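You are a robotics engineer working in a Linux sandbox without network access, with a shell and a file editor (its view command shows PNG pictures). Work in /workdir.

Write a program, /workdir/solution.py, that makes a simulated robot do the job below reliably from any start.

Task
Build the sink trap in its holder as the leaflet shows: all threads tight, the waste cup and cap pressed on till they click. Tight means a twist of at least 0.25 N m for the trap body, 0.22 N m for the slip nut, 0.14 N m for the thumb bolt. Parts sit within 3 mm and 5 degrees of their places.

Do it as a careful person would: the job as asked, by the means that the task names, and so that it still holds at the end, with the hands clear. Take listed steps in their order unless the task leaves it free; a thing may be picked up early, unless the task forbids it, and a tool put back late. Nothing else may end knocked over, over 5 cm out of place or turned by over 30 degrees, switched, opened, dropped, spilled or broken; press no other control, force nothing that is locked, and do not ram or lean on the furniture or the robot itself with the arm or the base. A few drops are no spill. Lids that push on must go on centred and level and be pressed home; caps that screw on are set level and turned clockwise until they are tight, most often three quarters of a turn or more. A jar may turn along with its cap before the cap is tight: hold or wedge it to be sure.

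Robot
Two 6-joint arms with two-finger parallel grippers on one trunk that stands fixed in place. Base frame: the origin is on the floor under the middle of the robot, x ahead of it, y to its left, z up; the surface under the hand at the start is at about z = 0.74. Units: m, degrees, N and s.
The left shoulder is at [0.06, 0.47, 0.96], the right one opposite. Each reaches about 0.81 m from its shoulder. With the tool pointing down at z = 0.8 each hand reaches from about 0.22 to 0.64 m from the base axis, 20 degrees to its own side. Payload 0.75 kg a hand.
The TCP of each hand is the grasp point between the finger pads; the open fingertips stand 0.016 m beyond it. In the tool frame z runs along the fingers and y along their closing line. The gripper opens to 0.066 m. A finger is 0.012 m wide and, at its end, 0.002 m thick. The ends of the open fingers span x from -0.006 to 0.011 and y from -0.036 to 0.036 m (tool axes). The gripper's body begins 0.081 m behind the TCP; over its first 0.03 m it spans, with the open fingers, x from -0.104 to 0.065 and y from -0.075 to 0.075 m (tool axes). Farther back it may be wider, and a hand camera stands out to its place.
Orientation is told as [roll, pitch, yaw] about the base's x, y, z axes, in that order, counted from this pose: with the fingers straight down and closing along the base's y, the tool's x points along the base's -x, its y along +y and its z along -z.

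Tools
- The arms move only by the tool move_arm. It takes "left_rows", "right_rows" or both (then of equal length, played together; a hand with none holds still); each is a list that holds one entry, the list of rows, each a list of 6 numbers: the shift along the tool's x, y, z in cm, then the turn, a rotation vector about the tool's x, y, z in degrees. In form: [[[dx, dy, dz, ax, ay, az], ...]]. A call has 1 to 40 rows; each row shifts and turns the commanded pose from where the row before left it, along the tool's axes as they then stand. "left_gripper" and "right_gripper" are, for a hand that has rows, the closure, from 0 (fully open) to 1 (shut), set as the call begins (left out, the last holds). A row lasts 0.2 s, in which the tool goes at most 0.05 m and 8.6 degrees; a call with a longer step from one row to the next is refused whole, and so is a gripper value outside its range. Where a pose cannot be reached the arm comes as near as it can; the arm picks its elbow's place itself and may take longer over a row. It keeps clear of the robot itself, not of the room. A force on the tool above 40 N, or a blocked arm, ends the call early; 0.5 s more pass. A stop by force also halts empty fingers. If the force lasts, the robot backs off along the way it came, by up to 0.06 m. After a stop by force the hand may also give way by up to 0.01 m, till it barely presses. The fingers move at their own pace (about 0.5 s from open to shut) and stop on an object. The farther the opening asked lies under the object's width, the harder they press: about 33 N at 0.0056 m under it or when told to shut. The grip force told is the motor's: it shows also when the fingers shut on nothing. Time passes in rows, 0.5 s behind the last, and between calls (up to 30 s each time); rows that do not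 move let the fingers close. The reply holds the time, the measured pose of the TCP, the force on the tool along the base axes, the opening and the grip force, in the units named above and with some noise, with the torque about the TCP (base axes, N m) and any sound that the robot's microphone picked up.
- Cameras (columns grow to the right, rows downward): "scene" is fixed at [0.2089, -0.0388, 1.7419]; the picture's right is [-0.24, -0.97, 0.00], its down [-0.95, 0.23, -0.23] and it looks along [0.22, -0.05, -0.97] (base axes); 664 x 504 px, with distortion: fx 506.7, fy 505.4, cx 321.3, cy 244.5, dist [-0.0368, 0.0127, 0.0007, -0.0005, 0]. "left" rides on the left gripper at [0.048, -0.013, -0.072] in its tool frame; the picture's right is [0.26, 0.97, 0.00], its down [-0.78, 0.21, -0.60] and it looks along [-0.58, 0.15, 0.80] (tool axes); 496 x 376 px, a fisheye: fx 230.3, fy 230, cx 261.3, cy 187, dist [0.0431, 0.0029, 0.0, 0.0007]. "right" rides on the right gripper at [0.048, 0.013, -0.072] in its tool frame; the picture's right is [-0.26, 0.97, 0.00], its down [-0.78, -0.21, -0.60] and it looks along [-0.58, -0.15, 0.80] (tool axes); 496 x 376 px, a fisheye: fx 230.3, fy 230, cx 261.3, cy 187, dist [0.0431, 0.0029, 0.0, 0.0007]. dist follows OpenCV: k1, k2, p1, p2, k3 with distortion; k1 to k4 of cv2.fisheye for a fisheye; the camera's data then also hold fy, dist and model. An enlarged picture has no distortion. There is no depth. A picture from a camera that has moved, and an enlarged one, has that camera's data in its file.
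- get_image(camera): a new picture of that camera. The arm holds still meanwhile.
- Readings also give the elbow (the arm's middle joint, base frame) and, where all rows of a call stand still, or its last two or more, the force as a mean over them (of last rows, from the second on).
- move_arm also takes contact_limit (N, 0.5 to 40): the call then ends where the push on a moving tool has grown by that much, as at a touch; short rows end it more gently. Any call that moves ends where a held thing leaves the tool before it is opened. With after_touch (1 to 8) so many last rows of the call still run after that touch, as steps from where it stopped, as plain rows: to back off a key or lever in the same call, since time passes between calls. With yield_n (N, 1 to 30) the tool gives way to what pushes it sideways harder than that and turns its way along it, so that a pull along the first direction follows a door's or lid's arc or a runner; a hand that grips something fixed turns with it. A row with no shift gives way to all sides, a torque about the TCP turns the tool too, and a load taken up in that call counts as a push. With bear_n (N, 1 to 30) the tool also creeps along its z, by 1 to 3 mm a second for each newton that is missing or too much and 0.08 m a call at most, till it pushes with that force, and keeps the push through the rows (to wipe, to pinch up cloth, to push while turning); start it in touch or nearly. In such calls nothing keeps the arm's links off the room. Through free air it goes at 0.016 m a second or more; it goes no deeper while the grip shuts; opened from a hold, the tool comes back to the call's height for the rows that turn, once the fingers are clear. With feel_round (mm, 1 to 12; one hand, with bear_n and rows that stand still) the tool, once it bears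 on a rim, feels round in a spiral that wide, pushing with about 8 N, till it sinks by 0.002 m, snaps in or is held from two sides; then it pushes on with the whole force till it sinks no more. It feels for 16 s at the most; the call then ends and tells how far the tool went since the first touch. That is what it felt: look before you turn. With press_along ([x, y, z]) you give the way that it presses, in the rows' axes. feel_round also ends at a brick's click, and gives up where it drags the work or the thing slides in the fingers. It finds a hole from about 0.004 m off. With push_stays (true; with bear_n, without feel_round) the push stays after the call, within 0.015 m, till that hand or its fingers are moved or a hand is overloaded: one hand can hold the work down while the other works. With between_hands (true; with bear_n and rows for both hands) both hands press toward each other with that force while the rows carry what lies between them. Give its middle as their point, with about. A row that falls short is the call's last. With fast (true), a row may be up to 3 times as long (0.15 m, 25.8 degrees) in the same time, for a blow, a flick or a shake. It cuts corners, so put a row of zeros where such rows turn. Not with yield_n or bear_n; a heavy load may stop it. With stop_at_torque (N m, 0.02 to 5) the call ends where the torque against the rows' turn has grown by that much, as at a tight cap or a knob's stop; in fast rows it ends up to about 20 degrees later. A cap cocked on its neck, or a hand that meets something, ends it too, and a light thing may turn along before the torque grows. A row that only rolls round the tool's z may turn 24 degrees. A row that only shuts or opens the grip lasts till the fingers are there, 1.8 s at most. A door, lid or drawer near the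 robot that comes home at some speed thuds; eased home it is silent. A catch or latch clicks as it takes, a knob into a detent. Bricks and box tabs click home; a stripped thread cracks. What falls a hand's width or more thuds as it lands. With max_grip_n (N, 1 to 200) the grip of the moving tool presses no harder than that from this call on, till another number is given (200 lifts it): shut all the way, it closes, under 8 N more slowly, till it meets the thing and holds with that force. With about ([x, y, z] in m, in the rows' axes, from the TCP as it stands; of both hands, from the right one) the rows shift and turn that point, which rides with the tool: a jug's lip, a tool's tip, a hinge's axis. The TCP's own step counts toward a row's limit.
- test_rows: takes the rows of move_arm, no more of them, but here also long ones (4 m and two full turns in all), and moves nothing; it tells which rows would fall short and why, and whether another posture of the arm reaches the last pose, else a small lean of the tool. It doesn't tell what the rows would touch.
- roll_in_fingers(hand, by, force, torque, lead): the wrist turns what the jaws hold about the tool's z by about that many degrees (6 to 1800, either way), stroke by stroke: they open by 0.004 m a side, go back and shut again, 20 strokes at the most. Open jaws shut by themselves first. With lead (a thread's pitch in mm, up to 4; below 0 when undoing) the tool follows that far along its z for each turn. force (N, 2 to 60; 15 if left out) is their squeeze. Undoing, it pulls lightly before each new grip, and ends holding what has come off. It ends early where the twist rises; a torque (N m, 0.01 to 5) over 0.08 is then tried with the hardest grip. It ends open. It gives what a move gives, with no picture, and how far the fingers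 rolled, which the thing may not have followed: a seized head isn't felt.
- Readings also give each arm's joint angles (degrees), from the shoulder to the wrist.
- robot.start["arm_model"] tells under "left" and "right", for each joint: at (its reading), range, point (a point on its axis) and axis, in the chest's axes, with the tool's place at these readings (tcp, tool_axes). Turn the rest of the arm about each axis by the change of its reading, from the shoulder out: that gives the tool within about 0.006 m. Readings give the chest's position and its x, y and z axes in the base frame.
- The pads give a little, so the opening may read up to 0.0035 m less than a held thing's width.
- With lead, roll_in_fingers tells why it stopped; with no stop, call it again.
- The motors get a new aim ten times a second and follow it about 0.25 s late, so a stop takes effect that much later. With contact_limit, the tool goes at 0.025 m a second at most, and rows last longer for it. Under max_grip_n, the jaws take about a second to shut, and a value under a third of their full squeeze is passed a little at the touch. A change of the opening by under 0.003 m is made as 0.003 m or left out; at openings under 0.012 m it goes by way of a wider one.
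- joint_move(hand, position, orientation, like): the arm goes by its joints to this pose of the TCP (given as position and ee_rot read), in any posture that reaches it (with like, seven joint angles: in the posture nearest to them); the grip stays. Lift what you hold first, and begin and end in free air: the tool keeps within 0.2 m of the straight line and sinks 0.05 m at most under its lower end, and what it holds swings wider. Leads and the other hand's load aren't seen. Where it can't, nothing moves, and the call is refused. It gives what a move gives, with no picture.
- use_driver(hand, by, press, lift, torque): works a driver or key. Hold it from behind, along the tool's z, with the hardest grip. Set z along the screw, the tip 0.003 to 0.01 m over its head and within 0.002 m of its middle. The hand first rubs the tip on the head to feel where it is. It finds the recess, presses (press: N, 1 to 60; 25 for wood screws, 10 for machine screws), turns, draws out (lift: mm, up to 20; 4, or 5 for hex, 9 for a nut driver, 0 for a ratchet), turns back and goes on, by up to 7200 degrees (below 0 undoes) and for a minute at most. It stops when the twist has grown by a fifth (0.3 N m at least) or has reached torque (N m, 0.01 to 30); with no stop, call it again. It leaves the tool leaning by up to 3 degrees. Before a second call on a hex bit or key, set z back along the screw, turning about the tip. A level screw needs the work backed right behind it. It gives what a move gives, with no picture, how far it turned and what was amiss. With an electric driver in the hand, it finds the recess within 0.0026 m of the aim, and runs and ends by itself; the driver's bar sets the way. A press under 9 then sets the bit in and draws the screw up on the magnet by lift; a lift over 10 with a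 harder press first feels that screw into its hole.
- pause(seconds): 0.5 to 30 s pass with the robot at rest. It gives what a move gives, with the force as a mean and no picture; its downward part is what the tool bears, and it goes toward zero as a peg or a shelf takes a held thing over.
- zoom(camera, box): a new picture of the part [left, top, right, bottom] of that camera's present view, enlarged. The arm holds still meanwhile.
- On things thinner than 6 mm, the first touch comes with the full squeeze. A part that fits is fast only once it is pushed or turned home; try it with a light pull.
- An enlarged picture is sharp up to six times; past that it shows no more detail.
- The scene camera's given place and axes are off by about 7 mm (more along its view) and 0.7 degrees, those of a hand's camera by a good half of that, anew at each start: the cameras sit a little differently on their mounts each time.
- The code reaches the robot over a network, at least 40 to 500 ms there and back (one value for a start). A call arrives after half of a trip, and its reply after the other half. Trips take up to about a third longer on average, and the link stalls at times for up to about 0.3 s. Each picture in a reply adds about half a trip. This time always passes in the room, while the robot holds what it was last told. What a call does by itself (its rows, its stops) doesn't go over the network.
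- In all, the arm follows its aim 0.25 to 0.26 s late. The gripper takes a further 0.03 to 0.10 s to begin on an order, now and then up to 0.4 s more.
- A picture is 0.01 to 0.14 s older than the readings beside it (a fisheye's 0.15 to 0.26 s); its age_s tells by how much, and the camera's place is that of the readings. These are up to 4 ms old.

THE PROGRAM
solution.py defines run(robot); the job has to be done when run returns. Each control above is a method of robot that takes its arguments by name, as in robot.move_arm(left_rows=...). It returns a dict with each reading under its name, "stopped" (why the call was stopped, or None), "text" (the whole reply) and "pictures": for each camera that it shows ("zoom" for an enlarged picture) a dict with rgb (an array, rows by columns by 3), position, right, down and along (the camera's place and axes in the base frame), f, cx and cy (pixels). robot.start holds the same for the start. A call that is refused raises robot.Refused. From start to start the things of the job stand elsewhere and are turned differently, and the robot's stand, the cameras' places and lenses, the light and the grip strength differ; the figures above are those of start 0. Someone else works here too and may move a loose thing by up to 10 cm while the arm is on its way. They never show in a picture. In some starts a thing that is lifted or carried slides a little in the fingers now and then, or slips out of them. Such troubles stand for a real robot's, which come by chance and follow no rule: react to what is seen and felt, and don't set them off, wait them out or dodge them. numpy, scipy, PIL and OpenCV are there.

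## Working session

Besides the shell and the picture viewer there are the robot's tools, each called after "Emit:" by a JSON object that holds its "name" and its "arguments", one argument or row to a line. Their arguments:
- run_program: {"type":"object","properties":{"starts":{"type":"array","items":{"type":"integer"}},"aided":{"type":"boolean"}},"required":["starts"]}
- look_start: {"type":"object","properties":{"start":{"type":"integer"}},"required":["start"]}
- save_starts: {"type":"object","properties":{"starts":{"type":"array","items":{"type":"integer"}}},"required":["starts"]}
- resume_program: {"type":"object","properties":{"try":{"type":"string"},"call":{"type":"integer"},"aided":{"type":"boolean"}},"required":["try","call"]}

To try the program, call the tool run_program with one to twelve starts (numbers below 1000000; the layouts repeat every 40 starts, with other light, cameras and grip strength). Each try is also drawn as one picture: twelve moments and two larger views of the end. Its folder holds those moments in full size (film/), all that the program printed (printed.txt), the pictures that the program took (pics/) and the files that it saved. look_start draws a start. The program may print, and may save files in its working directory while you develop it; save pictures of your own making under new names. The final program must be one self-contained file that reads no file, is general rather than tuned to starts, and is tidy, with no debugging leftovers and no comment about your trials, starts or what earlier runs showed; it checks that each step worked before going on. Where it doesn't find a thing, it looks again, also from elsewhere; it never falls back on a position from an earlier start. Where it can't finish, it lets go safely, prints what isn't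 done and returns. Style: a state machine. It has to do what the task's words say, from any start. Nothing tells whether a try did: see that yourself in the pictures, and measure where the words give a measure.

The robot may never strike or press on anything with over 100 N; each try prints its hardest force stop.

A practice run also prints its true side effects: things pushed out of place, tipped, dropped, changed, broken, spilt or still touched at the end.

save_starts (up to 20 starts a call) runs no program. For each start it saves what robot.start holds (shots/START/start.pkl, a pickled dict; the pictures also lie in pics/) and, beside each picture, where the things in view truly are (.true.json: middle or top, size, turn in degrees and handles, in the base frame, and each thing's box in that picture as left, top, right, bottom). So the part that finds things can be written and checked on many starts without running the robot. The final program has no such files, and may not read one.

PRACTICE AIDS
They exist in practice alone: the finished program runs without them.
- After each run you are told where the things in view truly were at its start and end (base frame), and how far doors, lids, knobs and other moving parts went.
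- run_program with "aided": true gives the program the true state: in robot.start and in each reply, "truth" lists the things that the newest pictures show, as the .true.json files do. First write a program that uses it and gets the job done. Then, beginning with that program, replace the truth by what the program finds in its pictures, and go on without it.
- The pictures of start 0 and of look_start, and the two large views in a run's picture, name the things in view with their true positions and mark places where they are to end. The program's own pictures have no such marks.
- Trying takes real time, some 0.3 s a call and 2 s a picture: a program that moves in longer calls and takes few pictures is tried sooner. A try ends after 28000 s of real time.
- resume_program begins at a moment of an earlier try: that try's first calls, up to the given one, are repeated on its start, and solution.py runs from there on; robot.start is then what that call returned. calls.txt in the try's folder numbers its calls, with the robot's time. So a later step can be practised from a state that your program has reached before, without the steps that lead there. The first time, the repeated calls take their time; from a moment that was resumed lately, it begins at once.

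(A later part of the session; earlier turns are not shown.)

```bash
cd /workdir; cat src/f_seeing.py src/g_looking.py
```

```text
# ------------------------------------------------------------------------------------------ seeing

WORK_AREA = np.array([(-0.26, -0.40), (0.22, 0.42)])  # corners about the holder's place on the board
SCENE_CAMERA_DOUBT = (0.45, (4.5, 4.5, 9))


def stitched_view(link, corners, resolution=0.6 * MM):
    """Enlarged pictures from the scene camera, joined into one view that covers the corners."""
    plain = View.of(link.robot.start["pictures"]["scene"])
    along = corners.mean(0) - plain.eye
    zoom = np.clip(norm(along) / resolution / plain.focal, 1, 5.5)
    right = unit(np.cross(along, np.cross(corners[1] - corners[0], along)))
    pose = shift(*plain.eye)
    pose[:3, :3] = np.c_[right, np.cross(unit(along), right), unit(along)]
    span = View(plain.rgb, zoom * plain.focal, (0, 0), pose).pixels(corners)
    width, height = np.minimum(np.ptp(span, axis=0), 2200).astype(int)
    view = View(np.zeros((height, width, 3), np.uint8), zoom * plain.focal, -span.min(0), pose)
    wanted = cv2.convexHull(plain.pixels(corners).astype(np.float32))
    first, last = np.maximum(wanted.min((0, 1)), 0), np.minimum(wanted.max((0, 1)), plain.size)
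    size = plain.size / zoom
    counts = np.ceil((last - first) / (0.92 * size)).astype(int)
    deepest = np.zeros((height, width), np.uint8)
    for index in np.ndindex(*counts):
        corner = np.clip(first + (last - first) * (np.array(index) + 0.5) / counts - size / 2, 0, plain.size - size)
        box = corner + size * np.array([(0, 0), (1, 0), (1, 1), (0, 1)])
        if cv2.intersectConvexConvex(wanted, box.astype(np.float32))[0] > 0.02 * size.prod():
            tile = link.zoom("scene", [*box[0], *box[2]])
            warp = partial(cv2.warpPerspective, M=view.projection @ inverse(tile.projection), dsize=(width, height))
            rows, columns = (np.minimum(np.arange(n), np.arange(n)[::-1]) for n in tile.rgb.shape[:2])
            depth = warp(np.minimum(np.minimum.outer(rows, columns), 255).astype(np.uint8))
            view.rgb[depth > deepest] = warp(tile.rgb, flags=cv2.INTER_CUBIC)[depth > deepest]
            deepest = np.maximum(deepest, depth)
    return view


def blue_board(view):
    """The board's rough pose, from the largest blue patch."""
    count, labels, stats, _ = cv2.connectedComponentsWithStats(view.masks["blue"].astype(np.uint8))
    if count < 2:
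        raise Setback("the blue board is not in sight")
    patch = view.on_level(np.argwhere(labels == 1 + stats[1:, cv2.CC_STAT_AREA].argmax())[:, ::-1], BOARD_TOP)
    corners = cv2.boxPoints(cv2.minAreaRect(patch[:, :2].astype(np.float32))).astype(float)
    x, y = min(corners[1] - corners[0], corners[2] - corners[1], key=norm)
    return shift(*corners.mean(0), BOARD_TOP) @ rz(np.arctan(y / x)) @ shift(x=-np.mean(BOARD_OUTLINE[:2]) * MM)


def best_fit(fits, enough, rating=Fit.quality):
    """The best of the fits; they are made one by one until one is good enough."""
    best = None
    for fit in fits:
        if best is None or rating(fit) > rating(best):
            best = fit
        if rating(best) > enough:
            break
    return best


def fit_alone(view, things, blockers, freedoms, starts=((0, 0),), scale=1.0):
    """Fits things in a view whose camera is known: where they are, then by coarse searches from the starts."""
    def fits():
        yield Fit(view, things, blockers, freedoms).refine()
        for start in starts:
            fit = Fit(view, things, blockers, freedoms)
            fit.state[0, 3:5] = start
            fit.hunt(0, rounds=6, spacing=9, scale=scale)
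            yield fit.refine()
    return best_fit(fits(), SURE_FIT)


def grid(xs, ys):
    """All pairs, those nearest to the origin first."""
    pairs = np.stack(np.meshgrid(xs, ys), -1).reshape(-1, 2)
    return pairs[np.argsort(norm(pairs), kind="stable")]


def locate_board(view, world):
    """Fits the board in a scene view. The first such fit also mends the camera's pose, for this view and later ones.

    Each fault of the camera comes with the slide of the board that keeps its middle in place in the picture.
    """
    board, first = world.board, world.scene_mending is None
    mending = np.eye(4) if first else world.scene_mending
    view.pose = mending @ view.pose
    ray = board.pose[:3, 3] - view.eye
    faults = lever(ray) @ Freedom.within([], view.pose, *(SCENE_CAMERA_DOUBT if first else (0.01, 0.1))).root
    slides = np.outer(ray / ray[2], faults[5]) - faults[3:]
    freedoms = [Freedom([board], board.pose[:3, 3], faults + np.vstack([0 * slides, slides])),
                Freedom.within([board], board.pose, (0, 0, 2), (10, 10, 0))]

    def fits():
        for blur in (6, 4, 4, 3, 3, 2, 2, 1):
            fit = Fit(view, [board], [], freedoms)
            for k, scale in ((1, 1.0), (0, 1.5), (1, 0.3)):
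                fit.hunt(k, rounds=5, spacing=20, scale=scale)
            yield fit.refine(blur).refine(blur / 2).refine().refine()

    fit = best_fit(fits(), 1)
    if fit.quality() < FAIR_FIT:
        raise Setback("the board's outline is not clear")
    seen, found = fit.placed(board), shift(*slides @ fit.state[0]) @ fit.placed(board, slice(1, None))
    board.pose, world.scene_mending = found, found @ inverse(seen) @ mending
    view.pose = found @ inverse(seen) @ view.pose


def locate_holder(view, world):
    """Fits the holder, and moves what stands in it along."""
    world.straighten()
    holder = world.holder
    fit = fit_alone(view, [holder], world.trap, [Freedom.within([holder], holder.pose, (0, 0, 2), (4, 4, 0))])
    if fit.quality() < GOOD_FIT:
        anywhere = Freedom.within([holder, *world.trap], holder.pose, (0, 0, 25), (40, 40, 0))
        fit = best_fit([fit, fit_alone(view, [holder], world.trap, [anywhere], grid(*[range(-3, 4)] * 2), 0.6)], 1)
    if fit.quality() < FAIR_FIT:
        raise Setback("the holder is not in sight")
    motion = fit.motion(holder)
    for thing in (holder, *world.trap):
        thing.pose = motion @ thing.pose


def locate_leaflet(view, world):
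    """Fits the leaflet that leans behind the board; unseen, it is taken to be right at the board's edge."""
    world.leaflet.pose = world.board.pose @ LEAFLET_PLACE
    behind = Freedom.within([world.leaflet], shift(*world.leaflet.pose[:3, 3]), (0.3, 1, 8), (25, 25, 1))
    fit = fit_alone(view, [world.leaflet], [], [behind], grid([0], range(-5, 6)), 0.7)
    world.leaflet.pose = fit.placed(world.leaflet) if fit.quality() > FAIR_FIT else shift(-0.03) @ world.leaflet.pose


def rest_turns(part, any_way):
    """The orientations in which a part is usually found, or all in which it can rest."""
    count = 32 if part.height > 60 * MM else 16
    yaws = rz(circle(count))
    turns = list(yaws[:count // part.sides:2] if part.sides else yaws[:1]) if part.stands or any_way else []
    if part.height < 25 * MM and (part.joining != "drop" or any_way):
        turns += list(rz(circle(6)) @ ry(17 * DEG))
    if any_way and not part.reversible:
        turns += [turn @ rx(np.pi) for turn in turns]
    for roll in part.lying or ((0,) if any_way and part.height > 15 * MM else ()):
        for lean in (90, 106, 78) if any_way or part.height > 60 * MM else (90,):
            distinct = count // 2 if part.reversible else count
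            turns += list(yaws[:distinct] @ ry(lean * DEG) @ rz(roll * DEG))
    return grounded(part, turns)


def grounded(part, turns):
    """Poses of the part, turned in these ways, with its middle over the origin and its lowest point at 0."""
    centred = np.array(turns) @ shift(z=-part.height / 2)
    return raised(centred, -apply(centred, part.shape.skin)[..., 2].min(1))


def free_spots(view, world, part, area, blockers):
    """Points on the ground in an area where the view shows edges and the part's colour, and nothing known."""
    pixel = norm(apply(world.board.pose, np.r_[area.mean(0), 0]) - view.eye) / view.focal
    window = int(norm(np.subtract(*part.shape.bounds)) / pixel)
    busy, tinted = (cv2.blur(image.astype(np.float32), (window, window))
                    for image in (view.edge_map[0], view.masks[part.colour]))
    spots = np.mgrid[area[0, 0]:area[1, 0]:4 * pixel, area[0, 1]:area[1, 1]:4 * pixel].reshape(2, -1).T
    spots = apply(world.board.pose, np.c_[spots, np.zeros(len(spots))])
    spots = spots[spots[:, 0] > TABLE_FRONT]
    spots[:, 2] = world.ground_level(spots, fittings=False)
    middles = spots + UP * min(part.height / 2, 25 * MM)
    seen = view.pixels(middles)
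    places = view.index(seen)
    likely = np.flatnonzero(view.shows(seen, window / 4) & (busy.take(places, mode="clip") > 1.2 / window)
                            & (tinted.take(places, mode="clip") > 0.04))
    likely = likely[~hidden(middles[likely], view.eye, blockers)]
    likely = likely[(clearance(spots[likely] + 8 * MM * UP, 0, solids(world)) > 0)
                    & (norm(spots[likely] - world.holder.pose[:3, 3]) > 40 * MM)]
    return spots[likely], pixel


def scan(view, world, part, area, blockers, any_way):
    """Slides the part's outline over an area of the table; gives the likeliest poses, the best first."""
    spots, pixel = free_spots(view, world, part, area, blockers)
    size = max(0.115 * pixel * view.focal, 30 * MM)
    cells = np.floor((spots[:, :2] - spots[:, :2].min(0, initial=1)) / size) @ (1, 1000)
    turns, layer, found = rest_turns(part, any_way), 20 * MM, []
    for cell in np.unique(cells):
        members = spots[cells == cell]
        middle = np.argmin(norm(members - members.mean(0)))
        moves = np.array([view.index(view.pixels(members + (k + 0.5) * layer * UP)) for k in range(6)])
        moves -= moves[:, middle, None]
        for turn in turns:
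            pose = shift(*members[middle]) @ turn
            points, tangents, _ = outline(view, [Thing(part.name, part.shape, pose)], [], 8 * MM / pixel)
            edges, core = (view.index(view.pixels(p))[:, None] + moves[((p - members[middle]) @ UP / layer).astype(int)]
                           for p in (points, apply(pose, part.shape.core[::2])))
            score = view.closeness(edges, view.normals(points, tangents), 7) - 0.4 * len(points)
            score[view.masks[part.colour].take(core, mode="clip").mean(0) < 0.35] = 0
            for _ in range(2):
                best = score.argmax()
                if score[best] > 0:
                    found.append((score[best], shift(*members[best]) @ turn))
                score[(abs(members - members[best]) < 25 * MM).all(1)] = 0
    return [pose for _, pose in sorted(found, key=lambda entry: -entry[0])]


def fit_loose(view, world, part, pose, blockers):
    """Fits a loose part from a rough pose; gives evidence, quality and pose.

    A level rest is believed sooner than a leaning one, above all where there is no step to lean on.
    """
    thing, found = Thing(part.name, part.shape, pose), [(0.0, 0.0, pose)]
    for lean, starts, belief in ((8, [(0, 0)], 0.0), (6, [], 0.93), (0.7, [], 1.0)):
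        thing.pose = world.rested(part, thing.pose, level_within=4 if lean > 1 else 35)
        fit = fit_alone(view, [thing], blockers, part_freedoms(thing, lean, 2.5), starts)
        thing.pose = fit.placed(thing)
        if fit.quality() < POOR_FIT:
            break
        if lean > 1 and np.ptp(world.ground_level(apply(thing.pose, part.shape.skin))) < MM:
            belief *= 0.8
        if shows_colour(view, part, thing.pose, blockers):
            found.append((belief * fit.evidence(), min(fit.quality(), fit.weakest() + 0.1), thing.pose))
    return max(found, key=itemgetter(0))


def shows_colour(view, part, pose, blockers):
    """Whether most of the part is in sight, and has its colour there."""
    core = apply(pose, part.shape.core)
    seen = core[view.shows(view.pixels(core)) & ~hidden(core, view.eye, blockers)]
    return len(seen) > 0.4 * len(core) and view.masks[part.colour].take(view.index(view.pixels(seen))).mean() > 0.45


def part_freedoms(thing, lean, slide, rise=None):
    """A part may lean, turn, slide and rise a little (degrees and millimetres), and spin about its own axis."""
    middle = PARTS[thing.name].middle(thing.pose)
    return [Freedom.within([thing], shift(*middle[:3, 3]), (lean, lean, 7), (slide, slide, rise or 0.6 + lean / 10)),
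            Freedom.within([thing], middle, (0, 0, 6), 0)]


def solids(world):
    """The known parts, as far as they keep another one from being there or from being seen."""
    return [Thing(thing.name, thing.shape.filled, thing.pose) for thing in (*world.loose.values(), *world.trap)]


def is_new(view, world, part, pose):
    """Whether a part in this pose would be neither within nor behind the known ones."""
    core = apply(pose, part.shape.core)
    return np.mean(clearance(core, 0, solids(world)) < 0) < 0.2 and hidden(core, view.eye, solids(world)).mean() < 0.55


def may_be_drawn(view, world, part, pose):
    """Whether a part in this pose would show against the leaflet, whose drawings can pass for it."""
    return hidden(2 * apply(pose, part.shape.core) - view.eye, view.eye, [world.leaflet]).mean() > 0.3


def forget_moved(view, world):
    """Forgets the loose parts that are gone from their places, as far as these are in sight."""
    standing = [world.holder, *world.trap]
    for name, thing in list(world.loose.items()):
        in_sight = hidden(apply(thing.pose, thing.shape.core), view.eye, standing).mean() < 0.3
        if in_sight and fit_loose(view, world, PARTS[name], thing.pose, standing)[1] < GOOD_FIT:
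            del world.loose[name]


def find_part(view, world, part, area, blockers, any_way):
    """The quality and the pose of the best fit of a part in an area, apart from all that is known.

    A place gets more tries where the fits so far are neither poor nor sure.
    """
    blockers = [world.leaflet, world.holder, *blockers, *solids(world)]
    tried, best = [], (0.0, 0.0, None)
    for pose in scan(view, world, part, area, blockers, any_way):
        middle = part.middle(pose)[:3, 3]
        if any_way and may_be_drawn(view, world, part, pose):
            continue
        here = [quality for other, quality in tried if norm(middle - other) < 20 * MM]
        if len(here) < 2 + 2 * any_way + 3 * (FAIR_FIT < max(here, default=0) < SURE_FIT):
            found = fit_loose(view, world, part, pose, blockers)
            tried.append((middle, found[1]))
            if found[0] > best[0] and is_new(view, world, part, found[2]):
                best = found
        if len(tried) == 15 + 6 * any_way or (len(tried) > 3 and best[1] > SURE_FIT):
            break
    return best[1:]


def find_parts(view, world, parts, area, blockers=()):
    """Notes the parts that a view shows as loose. The clearest fits have the first choice of a place.

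    The cap has the last choice, since its plain outline also fits the necks of other parts.
    """
    first = [part for part in parts if part.shape is not WASTE_CAP and len(parts) > 1]
    rounds = ((first, False, SURE_FIT), (first, False, 0.7), (parts, False, 0.7), (parts, True, 0.7))
    for wanted, any_way, bar in rounds:
        missing = [part for part in wanted if part.name not in world.loose]
        found = [(*find_part(view, world, part, area, blockers, any_way), part) for part in missing]
        for quality, pose, part in sorted(found, key=itemgetter(0), reverse=True):
            if quality > bar and is_new(view, world, part, pose):
                world.note_loose(part, world.foot_first(part, pose))


def clearance(points, radii, things, enough=40 * MM):
    """For each ball (or point) the gap to the nearest of the things; wider gaps count as `enough`."""
    flat, radii = points.reshape(-1, 3), np.broadcast_to(radii, points.shape[:-1]).ravel()
    gaps = np.full(len(flat), enough)
    for thing in things:
        local, (low, high) = apply(inverse(thing.pose), flat), thing.shape.bounds
        x, y, z = np.maximum(low - local, local - high).T
        near = np.flatnonzero(np.maximum(np.maximum(x, y), z) - radii < gaps)
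        gaps[near] = np.minimum(gaps[near], thing.shape.distance(local[near]) - radii[near])
    return gaps.reshape(points.shape[:-1])




# ----------------------------------------------------------------------------- the hand's own view

def look(view, arm, other_arm, world, focus=None, doubt=()):
    """Finds the hand camera against the board and all on it, and fits the focus within its doubt.

    Gives the fit, which tells how well each thing showed.
    """
    world.straighten()
    slopes, camera_doubt = arm.camera_doubt()
    standing = [world.holder, *world.trap]
    loose = [thing for thing in world.loose.values() if thing is focus or view.shows(view.pixels(thing.pose[:3, 3]))]
    things = [world.board, *standing, *loose]
    blockers = [arm.gripper(), other_arm.gripper()] + ([arm.carried()] if arm.load else [])
    freedoms = [Freedom(things, view.eye, np.linalg.cholesky(camera_doubt)),
                Freedom.within(standing, world.holder.pose, (0, 0, 0.3), (0.5, 0.5, 0))]
    for swaying, play in ((world.trap, 0.7), (world.trap[3:], 0.2)):
        if swaying:
            freedoms.append(Freedom.within(swaying, swaying[0].pose, (0.4, 0.4, 2), (play, play, 0.3)))
    freedoms += [part_freedoms(thing, 3, 2.5)[0] for thing in loose if thing is not focus]
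    if focus:
        freedoms += part_freedoms(focus, *doubt)

    def fits():
        for scale in (1.0, 1.0, 1.6, 2.5):
            fit = Fit(view, things, blockers, freedoms)
            fit.hunt(0, scale=scale)
            if focus:
                fit.hunt(len(freedoms) - 2, rounds=5, spacing=8, scale=scale)
            yield fit.refine()

    fit = best_fit(fits(), GOOD_FIT, lambda one: (one.quality() + one.quality([focus] if focus else None)) / 2)
    if max(fit.quality(), fit.quality([thing for thing in things if thing is not focus])) < FAIR_FIT:
        if len(fit.owners) < 60 and not focus:
            return fit
        arm.lose_bearings()
        raise Setback(f"the {arm.side} hand's camera does not see what it should")
    root = freedoms[0].root
    camera = inverse(fit.motion(world.board)) @ view.pose
    arm.correct(camera, root @ fit.spread[:6, :6] @ root.T, slopes, camera_doubt)
    view.pose = arm.tool @ arm.mount
    found = [focus] if fit.quality([focus]) > FAIR_FIT else []
    for thing, pose in [(thing, fit.placed(thing, slice(1, None))) for thing in standing + found]:
        thing.pose = pose
    for thing in found:
        thing.pose = best_rival(view, thing, blockers + [other for other in standing + loose if other is not thing])
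    arm.has_bearings = True
    return fit


def best_rival(view, thing, blockers):
    """The thing's pose, or a rival of it that fits better than the best of so many would by chance."""
    guesses = [Thing(thing.name, thing.shape, pose) for pose in (thing.pose, *PARTS[thing.name].rivals(thing.pose))]
    fits = [Fit(view, [guess], blockers, part_freedoms(guess, 1, 0.7)).refine() for guess in guesses]
    best = np.argmax([fit.evidence() - (2.5 + 0.36 * len(fits)) * (k > 0) for k, fit in enumerate(fits)])
    return fits[best].placed(guesses[best]) if best else thing.pose


def fit_load(view, arm, world):
    """Finds how the part sits in the fingers, in which it may have slid or swung. Gives the fit's quality."""
    carried, blockers = arm.carried(), [arm.gripper(), *world.trap]
    spin = part_freedoms(carried, 0, 0)[1]

    def fits():
        for scale in (1, 2, 2, 4, 4):
            play = Freedom.within([carried], arm.tool @ shift(*PAD), (2, 4 * scale, 2), (1.5 * scale, 1, 1.5 * scale))
            fit = Fit(view, [carried], blockers, [play, spin])
            fit.hunt(0, rounds=4 + scale, spacing=7)
            yield fit.refine()

    def rating(fit):
        return fit.quality() - 0.005 * norm((fit.placed(carried) - carried.pose)[:3, 3]) / MM

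    fit = best_fit(fits(), SURE_FIT, rating)
    if fit.quality() > FAIR_FIT:
        arm.load.pose = inverse(arm.tool) @ fit.placed(carried)
    return fit.quality()
```

```bash
cd /workdir; cat src/h_planning.py src/e_parts.py
```

```text
# ---------------------------------------------------------------------------------------- planning

STAND_OFF = 62 * MM
STEEPEST = 72 * DEG  # the most that a hand leans when it picks or places
LEEWAY = 3 * MM  # by which a part may sit deeper in the fingers than planned
STAGING_COST = 6.0  # of putting a part down to take it anew, in units of strain
SHARED_REACH = (0.38, 0.0)  # where both hands get at a thing most easily
OUTLET_TO_THE_FRONT = np.pi + 7.5 * DEG  # how the trap body starts on its thread to end as the leaflet shows


@dataclass
class Pick:
    """How to take a part, and where to put it down first if it cannot go straight into the trap."""
    arm: Arm
    grip: Grip
    pose: np.ndarray  # of the part, among those that look alike
    tool: np.ndarray
    rest: np.ndarray
    cost: float


@dataclass
class Sweep:
    """How a hand holds a part in the trap, and over which headings it can turn it clockwise."""
    arm: Arm
    pitch: float
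    flip: float
    start: float
    span: float
    cost: float


@cache
def grasps(part, grip):
    """The tool's poses in the part's frame, without those that differ only by the part's symmetry."""
    headings = circle(24)[:24 // part.sides] if part.sides else [0.0]
    return np.array([grip.tool(heading, pitch * DEG, flip)
                     for heading, pitch, flip in product(headings, grip.pitches, (0, np.pi))])


class Planner:
    """Chooses arms, grasps and paths by what they cost in strain and in closeness to other things."""

    def __init__(self, world, arms):
        self.world, self.arms = world, arms

    def crowding(self, centres, radii, near=(), others=(), margin=5 * MM):
        """The cost of coming close to things, infinite at a touch. Fingers may come near some of them."""
        ground = self.world.ground_level(centres.reshape(-1, 3)).reshape(centres.shape[:-1])
        close = np.minimum(centres[..., 2] - radii - ground, clearance(centres, radii, near))
        apart = clearance(centres, radii, [*self.world.obstacles(but=near), *others], 4 * margin + 20 * MM)
        room = (np.minimum(apart, close + 5 * MM) / (margin + 0.4 * radii)).min(-1)
        touch = (np.minimum(apart, close) < 0.3 * radii - 0.5 * MM).any(-1)
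        return np.where(touch, np.inf, 6 * np.maximum(1 - room, 0) ** 2)

    def costs(self, arm, tools, stand_offs, width, near=(), others=(), steepest=STEEPEST, margin=5 * MM):
        """The cost of bringing the tool to each pose from its stand-off; infinite where that cannot be."""
        pitch = np.pi - tilt_of(tools)
        costs, upright = np.full(pitch.shape, np.inf), pitch < steepest
        joints, before = arm.solve(tools[upright]), arm.solve(stand_offs[upright])
        effort = strain(joints) + strain(before) / 2 + ((pitch[upright] / steepest - 0.45) / 0.36) ** 2
        usable = (effort < 20) & (abs(joints - before).max(-1) < 60 * DEG)
        effort[usable] += self.crowding(*arm.balls(joints[usable], width), near, others, margin)
        usable &= effort < 20
        effort[usable] += self.crowding(*arm.balls(before[usable], width), (), others, margin + 12 * MM) / 2
        costs[upright] = np.where(usable, effort, np.inf)
        return costs

    # Taking parts and bringing them in

    def resting_costs(self, arm, part, pose, tools, width):
        """For tool poses that hold the part where it rests outside the trap."""
        near = [Thing(part.name, part.shape, pose), *self.world.trap]
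        return self.costs(arm, tools, backed(tools, STAND_OFF), width, near)

    def entering_costs(self, arm, part, held, width, leeway=0.0):
        """The part's spins on the trap's axis, and the cost of each with each way (columns) to hold it."""
        spins = circle(4) if part.sides == 4 else circle(24) + OUTLET_TO_THE_FRONT
        tools = (self.world.axis() @ shift(z=part.entry * MM + leeway) @ rz(spins))[:, None] @ held
        near = [*self.world.trap, Thing(part.name, part.shape, shift(z=-1))]
        costs = self.costs(arm, tools, raised(tools, (part.mouth + 30 - part.entry) * MM), width, near)
        costs += 1.5 * (tools[..., 2, 0] > 0)  # a camera on the high side sees little under the part
        if part.turns:
            costs = 0.6 * costs + 0.2 * (np.roll(costs, 1, 0) + np.roll(costs, 2, 0))
        if part.sides == 1:
            costs[1:] += 3 * STAGING_COST
        return spins, costs

    def rests(self, part):
        """Poses in which the part can be put down: for each way to turn it, a few level spots with room around."""
        world, rests = self.world, []
        spots = apply(world.board.pose, np.c_[grid(range(-8, 4), range(-18, 19)) * 0.02, np.zeros(444)])
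        spots[:, 2] = world.ground_level(spots, fittings=False)
        others = [world.fittings(), *world.obstacles(but=[part])]
        turns = list(rz(circle(4 if part.sides == 1 else 1))) if part.stands else []
        for roll in part.lying:
            turns += list(rz(circle(8)) @ ry(np.pi / 2) @ rz(roll * DEG))
        for turn in grounded(part, turns):
            skin = apply(turn, part.shape.skin[::7])
            footprint = spots[:, None] + skin + 10 * MM * unit(skin * (1, 1, 0))
            levels = world.ground_level(footprint.reshape(-1, 3)).reshape(len(spots), -1)
            room = clearance(spots[:, None] + skin, 0, others, 60 * MM).min(1)
            merit = room - 0.2 * norm(spots[:, :2] - SHARED_REACH)
            merit[(np.ptp(levels, axis=1) > MM) | (room < 15 * MM)] = -np.inf
            for _ in range(6):
                if np.isfinite(merit.max()):
                    rests.append(shift(*spots[merit.argmax()]) @ turn)
                    merit[norm(spots - spots[merit.argmax()]) < 0.1] = -np.inf
        return rests

    def put_down(self, arm, part, wanted):
        """Where the arm can let go of its load: in the wanted rest, else in any, else a little above one."""
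        def cheapest(rest):
            poses = part.alike(rest)
            tools = poses @ inverse(arm.load.pose)
            costs = self.costs(arm, tools, backed(tools, STAND_OFF), arm.width + 16 * MM, self.world.trap)
            return costs.min(), poses[costs.argmin()]

        choices = [] if wanted is None else list(product([[wanted]], (0, LEEWAY)))
        for rests, height in choices + list(product([self.rests(part)], LEEWAY * np.array([0, 1, 3, 7]))):
            cost, pose = min([(np.inf, None)] + [cheapest(raised(rest, height)) for rest in rests], key=itemgetter(0))
            if np.isfinite(cost):
                return pose
        raise Setback("there is no place to put it down")

    def cost_of(self, part, pick, tool):
        """What a pick costs with the tool in this pose, now that the part has been seen from nearby."""
        pose = self.world.loose[part.name].pose
        cost = self.resting_costs(pick.arm, part, pose, tool[None], pick.grip.opening)[0]
        if pick.rest is None:
            cost += self.entering_costs(pick.arm, part, inverse(pose) @ tool[None], pick.grip.width * MM)[1].min()
        return cost

    def pick(self, part, restlessness=0.0, stagings=0):
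        """The cheapest way to take a loose part and get it into the trap; restlessness varies the choice."""
        hands = list(product(self.arms, part.grips))
        ways = [(arm, grip, held) for arm, grip in hands for held in grasps(part, grip)]

        def holding(pose):
            return np.hstack([self.resting_costs(arm, part, pose, part.alike(pose)[:, None] @ grasps(part, grip),
                                                 grip.opening) for arm, grip in hands])

        pose = self.world.loose[part.name].pose
        taking = holding(pose)
        taking += restlessness * RANDOM.random(taking.shape)
        ahead = np.hstack([self.entering_costs(arm, part, grasps(part, grip), grip.width * MM)[1].min(0)
                           for arm, grip in hands])
        detour, next_rests = STAGING_COST * (1 + stagings), [None] * len(ways)
        rests = self.rests(part) if (taking + ahead).min() > detour + 1 else []
        resting = np.array([holding(rest).min(0) for rest in rests])
        for _ in range(2 if rests else 0):
            staged = detour + resting + (resting + ahead).min(1)[:, None]
            for way in np.flatnonzero(staged.min(0) < ahead):
                ahead[way], next_rests[way] = staged[:, way].min(), rests[staged[:, way].argmin()]
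        alike, way = np.unravel_index(np.argmin(taking + ahead), taking.shape)
        if not np.isfinite(taking[alike, way] + ahead[way]):
            raise Setback("no hand can take it from where it lies")
        arm, grip, held = ways[way]
        turned = part.alike(pose)[alike]
        return Pick(arm, grip, spun_like(turned, pose), turned @ held, next_rests[way], taking[alike, way] + ahead[way])

    # Turning parts

    def sweep(self, arms, part, grip, others=()):
        """The best arm, pitch and range of headings for going round a part that is in the trap."""
        headings, sweeps = circle(72), []
        for arm, pitch, flip in product(arms, np.array(FROM_THE_TOP[:6]) * DEG, (0, np.pi)):
            tools = self.world.axis() @ shift(z=part.seat * MM) @ grip.tool(headings, pitch, flip)
            costs = self.costs(arm, tools, backed(tools, STAND_OFF), grip.opening, self.world.trap, others)
            for steps in range(6, 25, 2):
                windows = np.array([np.roll(costs, step) for step in range(steps + 1)])
                total = (windows.max(0) + windows.mean(0)) / 2 + 3 * 24 / steps + 1.5 * (flip > 0)
                sweeps.append(Sweep(arm, pitch, flip, headings[total.argmin()], steps * 5 * DEG, total.min()))
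        return min(sweeps, key=lambda sweep: sweep.cost)

    def steadying(self, part):
        """For turning a part with one hand while the other holds the waste cup: sweep, helper, helper's grasp."""
        cup = PARTS["waste cup"]
        held = cup.grips[1].tool(circle(36)[:, None], np.array([52, 60, 68, 80, 90]) * DEG).reshape(-1, 4, 4)
        held = shift(z=cup.seat * MM) @ np.vstack([held, held @ shift(*PAD) @ rz(np.pi) @ shift(*-PAD)])
        tools, plans = self.world.axis() @ held, []
        for arm, helper in permutations(self.arms):
            costs = self.costs(helper, tools, backed(tools, STAND_OFF), FULL_OPENING, self.world.trap,
                               steepest=150 * DEG)
            for k in np.argsort(costs)[:12:2]:
                if np.isfinite(costs[k]):
                    sweep = self.sweep([arm], part, part.grips[0], [helper.body(helper.solve(tools[k]))])
                    plans.append((costs[k] + sweep.cost, sweep, helper, held[k]))
        if not any(np.isfinite(plan[0]) for plan in plans):
            raise Setback("there is no room for both hands at the trap")
        return min(plans, key=itemgetter(0))[1:]

    # Getting about

    def viewpoint(self, point, distances, arms):
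        """The arm and the tool pose from which a point is seen most easily."""
        aimed = shift(*point) @ hand_pose(circle(24)[:, None], np.array([8, 20, 32, 44]) * DEG)
        tools = np.vstack([backed(aimed, distance).reshape(-1, 4, 4) for distance in distances])
        costs = np.array([self.costs(arm, tools, tools, FULL_OPENING, margin=40 * MM) for arm in arms])
        costs += 8 * norm(tools[:, :3, 3] - point)
        if not np.isfinite(costs.min()):
            raise Setback("no hand can get a look at the place")
        which, best = np.unravel_index(costs.argmin(), costs.shape)
        return arms[which], tools[best]

    def way_out(self, arm):
        """Where the hand goes to get clear of the work: back along its fingers or else up; with a load, up."""
        lowest = apply(arm.carried().pose, arm.load.shape.skin)[:, 2].min() if arm.load else arm.pad[2]
        lifted = raised(arm.tool, max(self.world.top_near(arm.pad) + 30 * MM - lowest, 10 * MM))
        ways = np.array([lifted] if arm.load else [backed(arm.tool, STAND_OFF), lifted, backed(arm.tool, 30 * MM)])
        others = [other.body() for other in self.arms if other is not arm]
        joints = arm.solve(ways)
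        costs = np.minimum(strain(joints), 30) + np.where(np.isfinite(joints).all(1), 6 * np.arange(len(ways)), np.inf)
        costs += np.minimum(self.crowding(*arm.balls(np.nan_to_num(joints), arm.width), (), others), 60)
        return ways[costs.argmin()]

    def route(self, arm, goal):
        """Joint postures that lead the arm and its load clear of everything to the goal."""
        if not np.isfinite(goal).all():
            raise Setback(f"the {arm.side} arm cannot reach so far")
        others = [other.body() for other in self.arms if other is not arm]
        ends = [arm.joints, goal]
        vias = [arm.solve(raised(arm.tool_at(end), height)) for end in ends for height in (0.05, 0.12, 0.22)]
        vias += [np.r_[end[0], np.array([-20, 100, 0, 70, 0]) * DEG] for end in ends]
        stops = ends + [via for via in vias if np.isfinite(strain(via))]

        def length(start, end):
            return norm((stops[end] - stops[start]) * (1, 1, 1, 0.4, 0.4, 0.4)) + 0.1

        @cache
        def risk(start, end):
            path = np.linspace(stops[start], stops[end], 2 + int(length(start, end) / (2.5 * DEG)))[1:]
            margin = (22 if arm.has_bearings else 45) * MM
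            return self.crowding(*arm.balls(path, arm.width, loaded=True), (), others, margin).sum() / 4

        def total(measure, path):
            return sum(map(measure, path, path[1:]))

        paths = [(0, *between, 1) for count in range(4) for between in permutations(range(2, len(stops)), count)]
        least, best = np.inf, None
        for path in sorted(paths, key=partial(total, length)):
            if total(length, path) < least and total(length, path) + total(risk, path) < least:
                least, best = total(length, path) + total(risk, path), path
        if best is None:
            raise Setback(f"the {arm.side} arm finds no free way")
        return [stops[stop] for stop in best[1:]]


def parking(arm, eye):
    """The arm's resting posture beside the board, and the one that hides least from the scene camera."""
    inward = -np.sign(SHOULDERS[arm.side][1])
    postures = [backward(arm.side, shift(0.40, -0.52 * inward, 1.02) @ hand_pose(0.0, 10 * DEG))]
    postures += [np.array([waist * inward, -25, 115, 0, 90, 0]) * DEG for waist in (0, -60, 80)]
    rays = unit(np.c_[grid(np.linspace(0.26, 0.66, 9), np.linspace(-0.48, 0.36, 18)), np.full(162, BOARD_TOP)] - eye)
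    centres, radii = arm.balls(np.array(postures), FULL_OPENING)
    covered = (norm(np.cross((centres - eye)[:, :, None], rays)) < radii[:, None] + 10 * MM).any(1).sum(1)
    return postures[0], postures[np.argmin(covered + np.arange(len(postures)) * 1.5)]


# ------------------------------------------------------------------------------------------- parts

FROM_THE_TOP = (8, 20, 28, 36, 44, 52, 60, 68)  # angles between the fingers and the part's axis
FROM_THE_SIDE = (80, 90, 100)
FROM_THE_FOOT = (112, 124, 136, 148)


@dataclass(frozen=True)
class Grip:
    """The pad's height on the part's axis, the width that the fingers read there, and how they may come."""
    height: float
    width: float
    pitches: tuple = FROM_THE_TOP
    aside: float = 0.0

    @property
    def opening(self):
        return min((self.width + (14 if self.aside else 18)) * MM, FULL_OPENING)

    def holds(self, width):
        return abs(width - self.width * MM) < min(3.5, 0.7 * self.width) * MM

    def tool(self, heading, pitch, flip=0.0):
        """The tool's pose in the part's frame."""
        return rz(heading) @ shift(0, self.aside * MM, self.height * MM) @ hand_pose(0.0, pitch, flip)


@dataclass(eq=False)
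class Part:
    """One step of the leaflet. Heights are those of the part's foot above the board."""
    name: str
    shape: Shape
    colour: str
    joining: str  # set down, dropped over a neck, pressed or screwed
    mouth: float  # where it first meets the trap on its way down
    entry: float  # how far down it goes without force
    seat: float  # where it ends
    grips: tuple
    sides: int = 0  # in how many turns about its axis it is alike; 0 if round
    reversible: bool = False  # whether it looks the same upside down
    lying: tuple = ()  # the rolls at which it can lie on its side
    stands: bool = True
    most_tilt: float = 7.0  # that it may seem to have in the trap
    turns: float = 0.0
    tight: float = 0.0  # N m
    steadied: bool = False  # whether the other hand must keep the part below from turning along
    poke: Grip = None  # how the fingers push it home, or a ring to the middle, without holding it

    @property
    def height(self):
        return self.shape.bounds[1][2]

    def middle(self, pose):
        return pose @ shift(z=self.height / 2)

    def sits_right(self, pose, level):
        """For its pose on the trap's axis. A thin ring may hang on its way, since the next part takes it down."""
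        x, y, z = apply(pose, self.height * UP) - self.height * UP
        highest = max(level + (4 if self.turns else 2.5) * MM, (self.mouth - 2) * MM if self.height < 10 * MM else 0)
        return np.hypot(x, y) < (5 if self.turns else 3) * MM and tilt_of(pose) < self.most_tilt * DEG and z < highest

    def rivals(self, pose):
        """Nearby poses that a fit may have missed: spun if the part is not round, leaning if it is flat."""
        if self.sides:
            steps = np.arange(7, 180 / self.sides, 7) * DEG
            return pose @ rz(np.c_[steps, -steps].ravel())
        ways = circle(6 if self.height < 18 * MM else 0)
        return self.middle(pose) @ rz(ways) @ ry(4 * DEG) @ rz(-ways) @ shift(z=-self.height / 2)

    def alike(self, pose):
        """The poses that are as good as this one."""
        return pose @ rz(circle(self.sides or 24))


WALL_GRIPS = (Grip(6, 2.4, aside=26.5), Grip(6, 2.4, aside=-26.5))
STEPS = (
    Part("sediment cup", SEDIMENT_CUP, "pale", "set", 28, 10, 10,
         (Grip(52.2, 47), Grip(30, 55, FROM_THE_SIDE + FROM_THE_FOOT)), sides=4),
    Part("lower sealing ring", SEALING_RING, "black", "drop", 66, 67, 54, WALL_GRIPS,
         reversible=True, poke=Grip(8, 56)),
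    Part("trap body", TRAP_BODY, "pale", "screw", 66, 66, 58.5,
         (Grip(64.2, 38.5), Grip(5, 55.5, FROM_THE_SIDE + FROM_THE_FOOT)), sides=1,
         lying=(77, -77), turns=3.01, tight=0.25),
    Part("dip tube", DIP_TUBE, "pale", "set", 126, 91, 91,
         (Grip(82, 31), Grip(47.5, 31, FROM_THE_SIDE)), reversible=True, lying=(0,)),
    Part("red washer", RED_WASHER, "red", "set", 186, 126, 126, (Grip(7.5, 39),), reversible=True),
    Part("slip nut", SLIP_NUT, "pale", "screw", 186, 125, 117,
         (Grip(12.7, 47.6), Grip(7.3, 47.6, FROM_THE_FOOT)), turns=3.05, tight=0.22),
    Part("waste cup", WASTE_CUP, "pale", "press", 186, 175, 171.5,
         (Grip(30.7, 55.3), Grip(26, 55.3, FROM_THE_SIDE + FROM_THE_FOOT)), poke=Grip(44, 46.5)),
    Part("upper sealing ring", SEALING_RING, "black", "drop", 212.5, 213.5, 209.4, WALL_GRIPS,
         reversible=True, most_tilt=1.8, poke=Grip(-1, 56)),
    Part("waste strainer", STRAINER, "pale", "set", 212.5, 199, 199, (Grip(17.7, 58),), most_tilt=1.8),
    Part("thumb bolt", THUMB_BOLT, "gold", "screw", 203, 194, 189.2,
         (Grip(36.7, 18.5), Grip(26, 18.5, FROM_THE_SIDE + FROM_THE_FOOT)),
         lying=(0,), stands=False, turns=4.75, tight=0.14, steadied=True),
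    Part("waste cap", WASTE_CAP, "pale", "press", 231, 224, 222, (Grip(9.2, 41),), poke=Grip(19.5, 8)),
)
PARTS = {part.name: part for part in STEPS}


class World:
    """Where the board, the holder, the parts that are in the trap and the loose ones are believed to be."""

    def __init__(self):
        self.board = Thing("board", BOARD, np.eye(4))
        self.holder = Thing("holder", HOLDER, np.eye(4))
        self.leaflet = Thing("leaflet", LEAFLET, np.eye(4))
        self.trap = []
        self.levels = {}  # the height above the board of each part in the trap
        self.loose, self.last_loose = {}, {}
        self.scene_mending = None  # the motion from the scene camera's told pose to its true one
        self.steadied = False  # whether a hand holds the trap

    def fittings(self):
        return Thing("fittings", BOARD_FITTINGS, self.board.pose)

    def obstacles(self, but=()):
        things = [Thing("stand", ROBOT_STAND, np.eye(4)), Thing("post", BOLT_POST, self.board.pose @ BOLT_POST_PLACE),
                  self.leaflet, self.holder, *self.trap, *self.loose.values()]
        return [thing for thing in things if thing.name not in [other.name for other in but]]

    def top_near(self, point):
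        """The height of the highest thing under a hand that is at this point."""
        skins = [apply(thing.pose, thing.shape.skin) for thing in (*self.trap, *self.loose.values())]
        return max(skin[norm((skin - point)[:, :2]) < 50 * MM, 2].max(initial=BOARD_TOP + 10 * MM)
                   for skin in skins + [point[None] - UP])

    def ground_level(self, points, inset=0.0, fittings=True):
        """The height of what lies under each point: the table, the board, the holder or the board's fittings."""
        level = np.full(len(points), TABLE_TOP)
        for thing in [self.board, self.holder] + [self.fittings()] * fittings:
            x, y, _ = apply(inverse(thing.pose), points).T
            for (x0, x1), (y0, y1), (_, top) in thing.shape.boxes:
                over = (x > x0 + inset) & (x < x1 - inset) & (y > y0 + inset) & (y < y1 - inset)
                level[over] = np.maximum(level[over], BOARD_TOP + top)
        return level

    def rested(self, part, pose, level_within=4):
        """The pose made level if it nearly is, and lowered or raised till the part touches the ground."""
        middle = part.middle(pose)[:3, 3]
        if middle[2] > BOARD_TOP + 58 * MM:
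            return pose
        lean = tilt_of(pose) - np.round(tilt_of(pose) / (np.pi / 2)) * np.pi / 2
        if abs(lean) < level_within * DEG:
            pose = twisted(pose, np.r_[unit(np.cross(pose[:3, 2], UP)) * lean, 0, 0, 0], middle)
        skin = apply(pose, part.shape.skin)
        return raised(pose, (self.ground_level(skin, 0.5 * MM, fittings=part.joining == "drop") - skin[:, 2]).max())

    def axis(self, but=None):
        """The trap's axis at the board's level, as its highest rigid part gives it, turned like the holder."""
        rigid = [thing for thing in self.trap if PARTS[thing.name].height > 10 * MM and thing is not but]
        if not rigid:
            return self.holder.pose
        top = max(rigid, key=lambda thing: self.levels[thing.name] + PARTS[thing.name].height)
        return top.pose @ shift(z=-self.levels[top.name]) @ rz(yaw_of(self.holder.pose) - yaw_of(top.pose))

    def note_loose(self, part, pose):
        self.loose[part.name] = self.last_loose[part.name] = Thing(part.name, part.shape, pose)

    def foot_first(self, part, pose):
        """Of two ends that look alike, the foot is the one nearer to where the part last stood, or to the board."""
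        before, ends = self.last_loose.get(part.name, self.board).pose, np.outer((0, part.height), UP)
        poses = [pose] + [pose @ shift(z=part.height) @ rx(np.pi)] * part.reversible
        return min(poses, key=lambda one: norm(apply(one, ends) - apply(before, ends)).sum())

    def sort_rings(self):
        """Of two loose rings, the left one is to go in first."""
        rings = [thing for thing in self.loose.values() if thing.shape is SEALING_RING]
        if len(rings) == 2:
            right, left = sorted((ring.pose for ring in rings), key=lambda pose: pose[1, 3])
            self.loose["lower sealing ring"].pose, self.loose["upper sealing ring"].pose = left, right

    def put_in_trap(self, part, level, yaw):
        self.take_from_trap(part)
        axis = self.axis()
        self.trap.append(Thing(part.name, part.shape, axis @ shift(z=level) @ rz(yaw - yaw_of(axis))))
        self.levels[part.name] = level

    def take_from_trap(self, part):
        self.trap = [thing for thing in self.trap if thing.name != part.name]

    def in_trap(self, part):
        return next((thing for thing in self.trap if thing.name == part.name), None)

    def straighten(self):
        """Stands the trap upright on its foot, as it does when left alone."""
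        if self.trap and not self.steadied:
            foot = np.clip(apply(inverse(self.holder.pose), self.trap[0].pose[:3, 3]), -1.5 * MM, 1.5 * MM)
            x, y, _ = apply(self.holder.pose, foot)
            for thing in self.trap:
                thing.pose = shift(x, y, BOARD_TOP + self.levels[thing.name]) @ rz(yaw_of(thing.pose))
```

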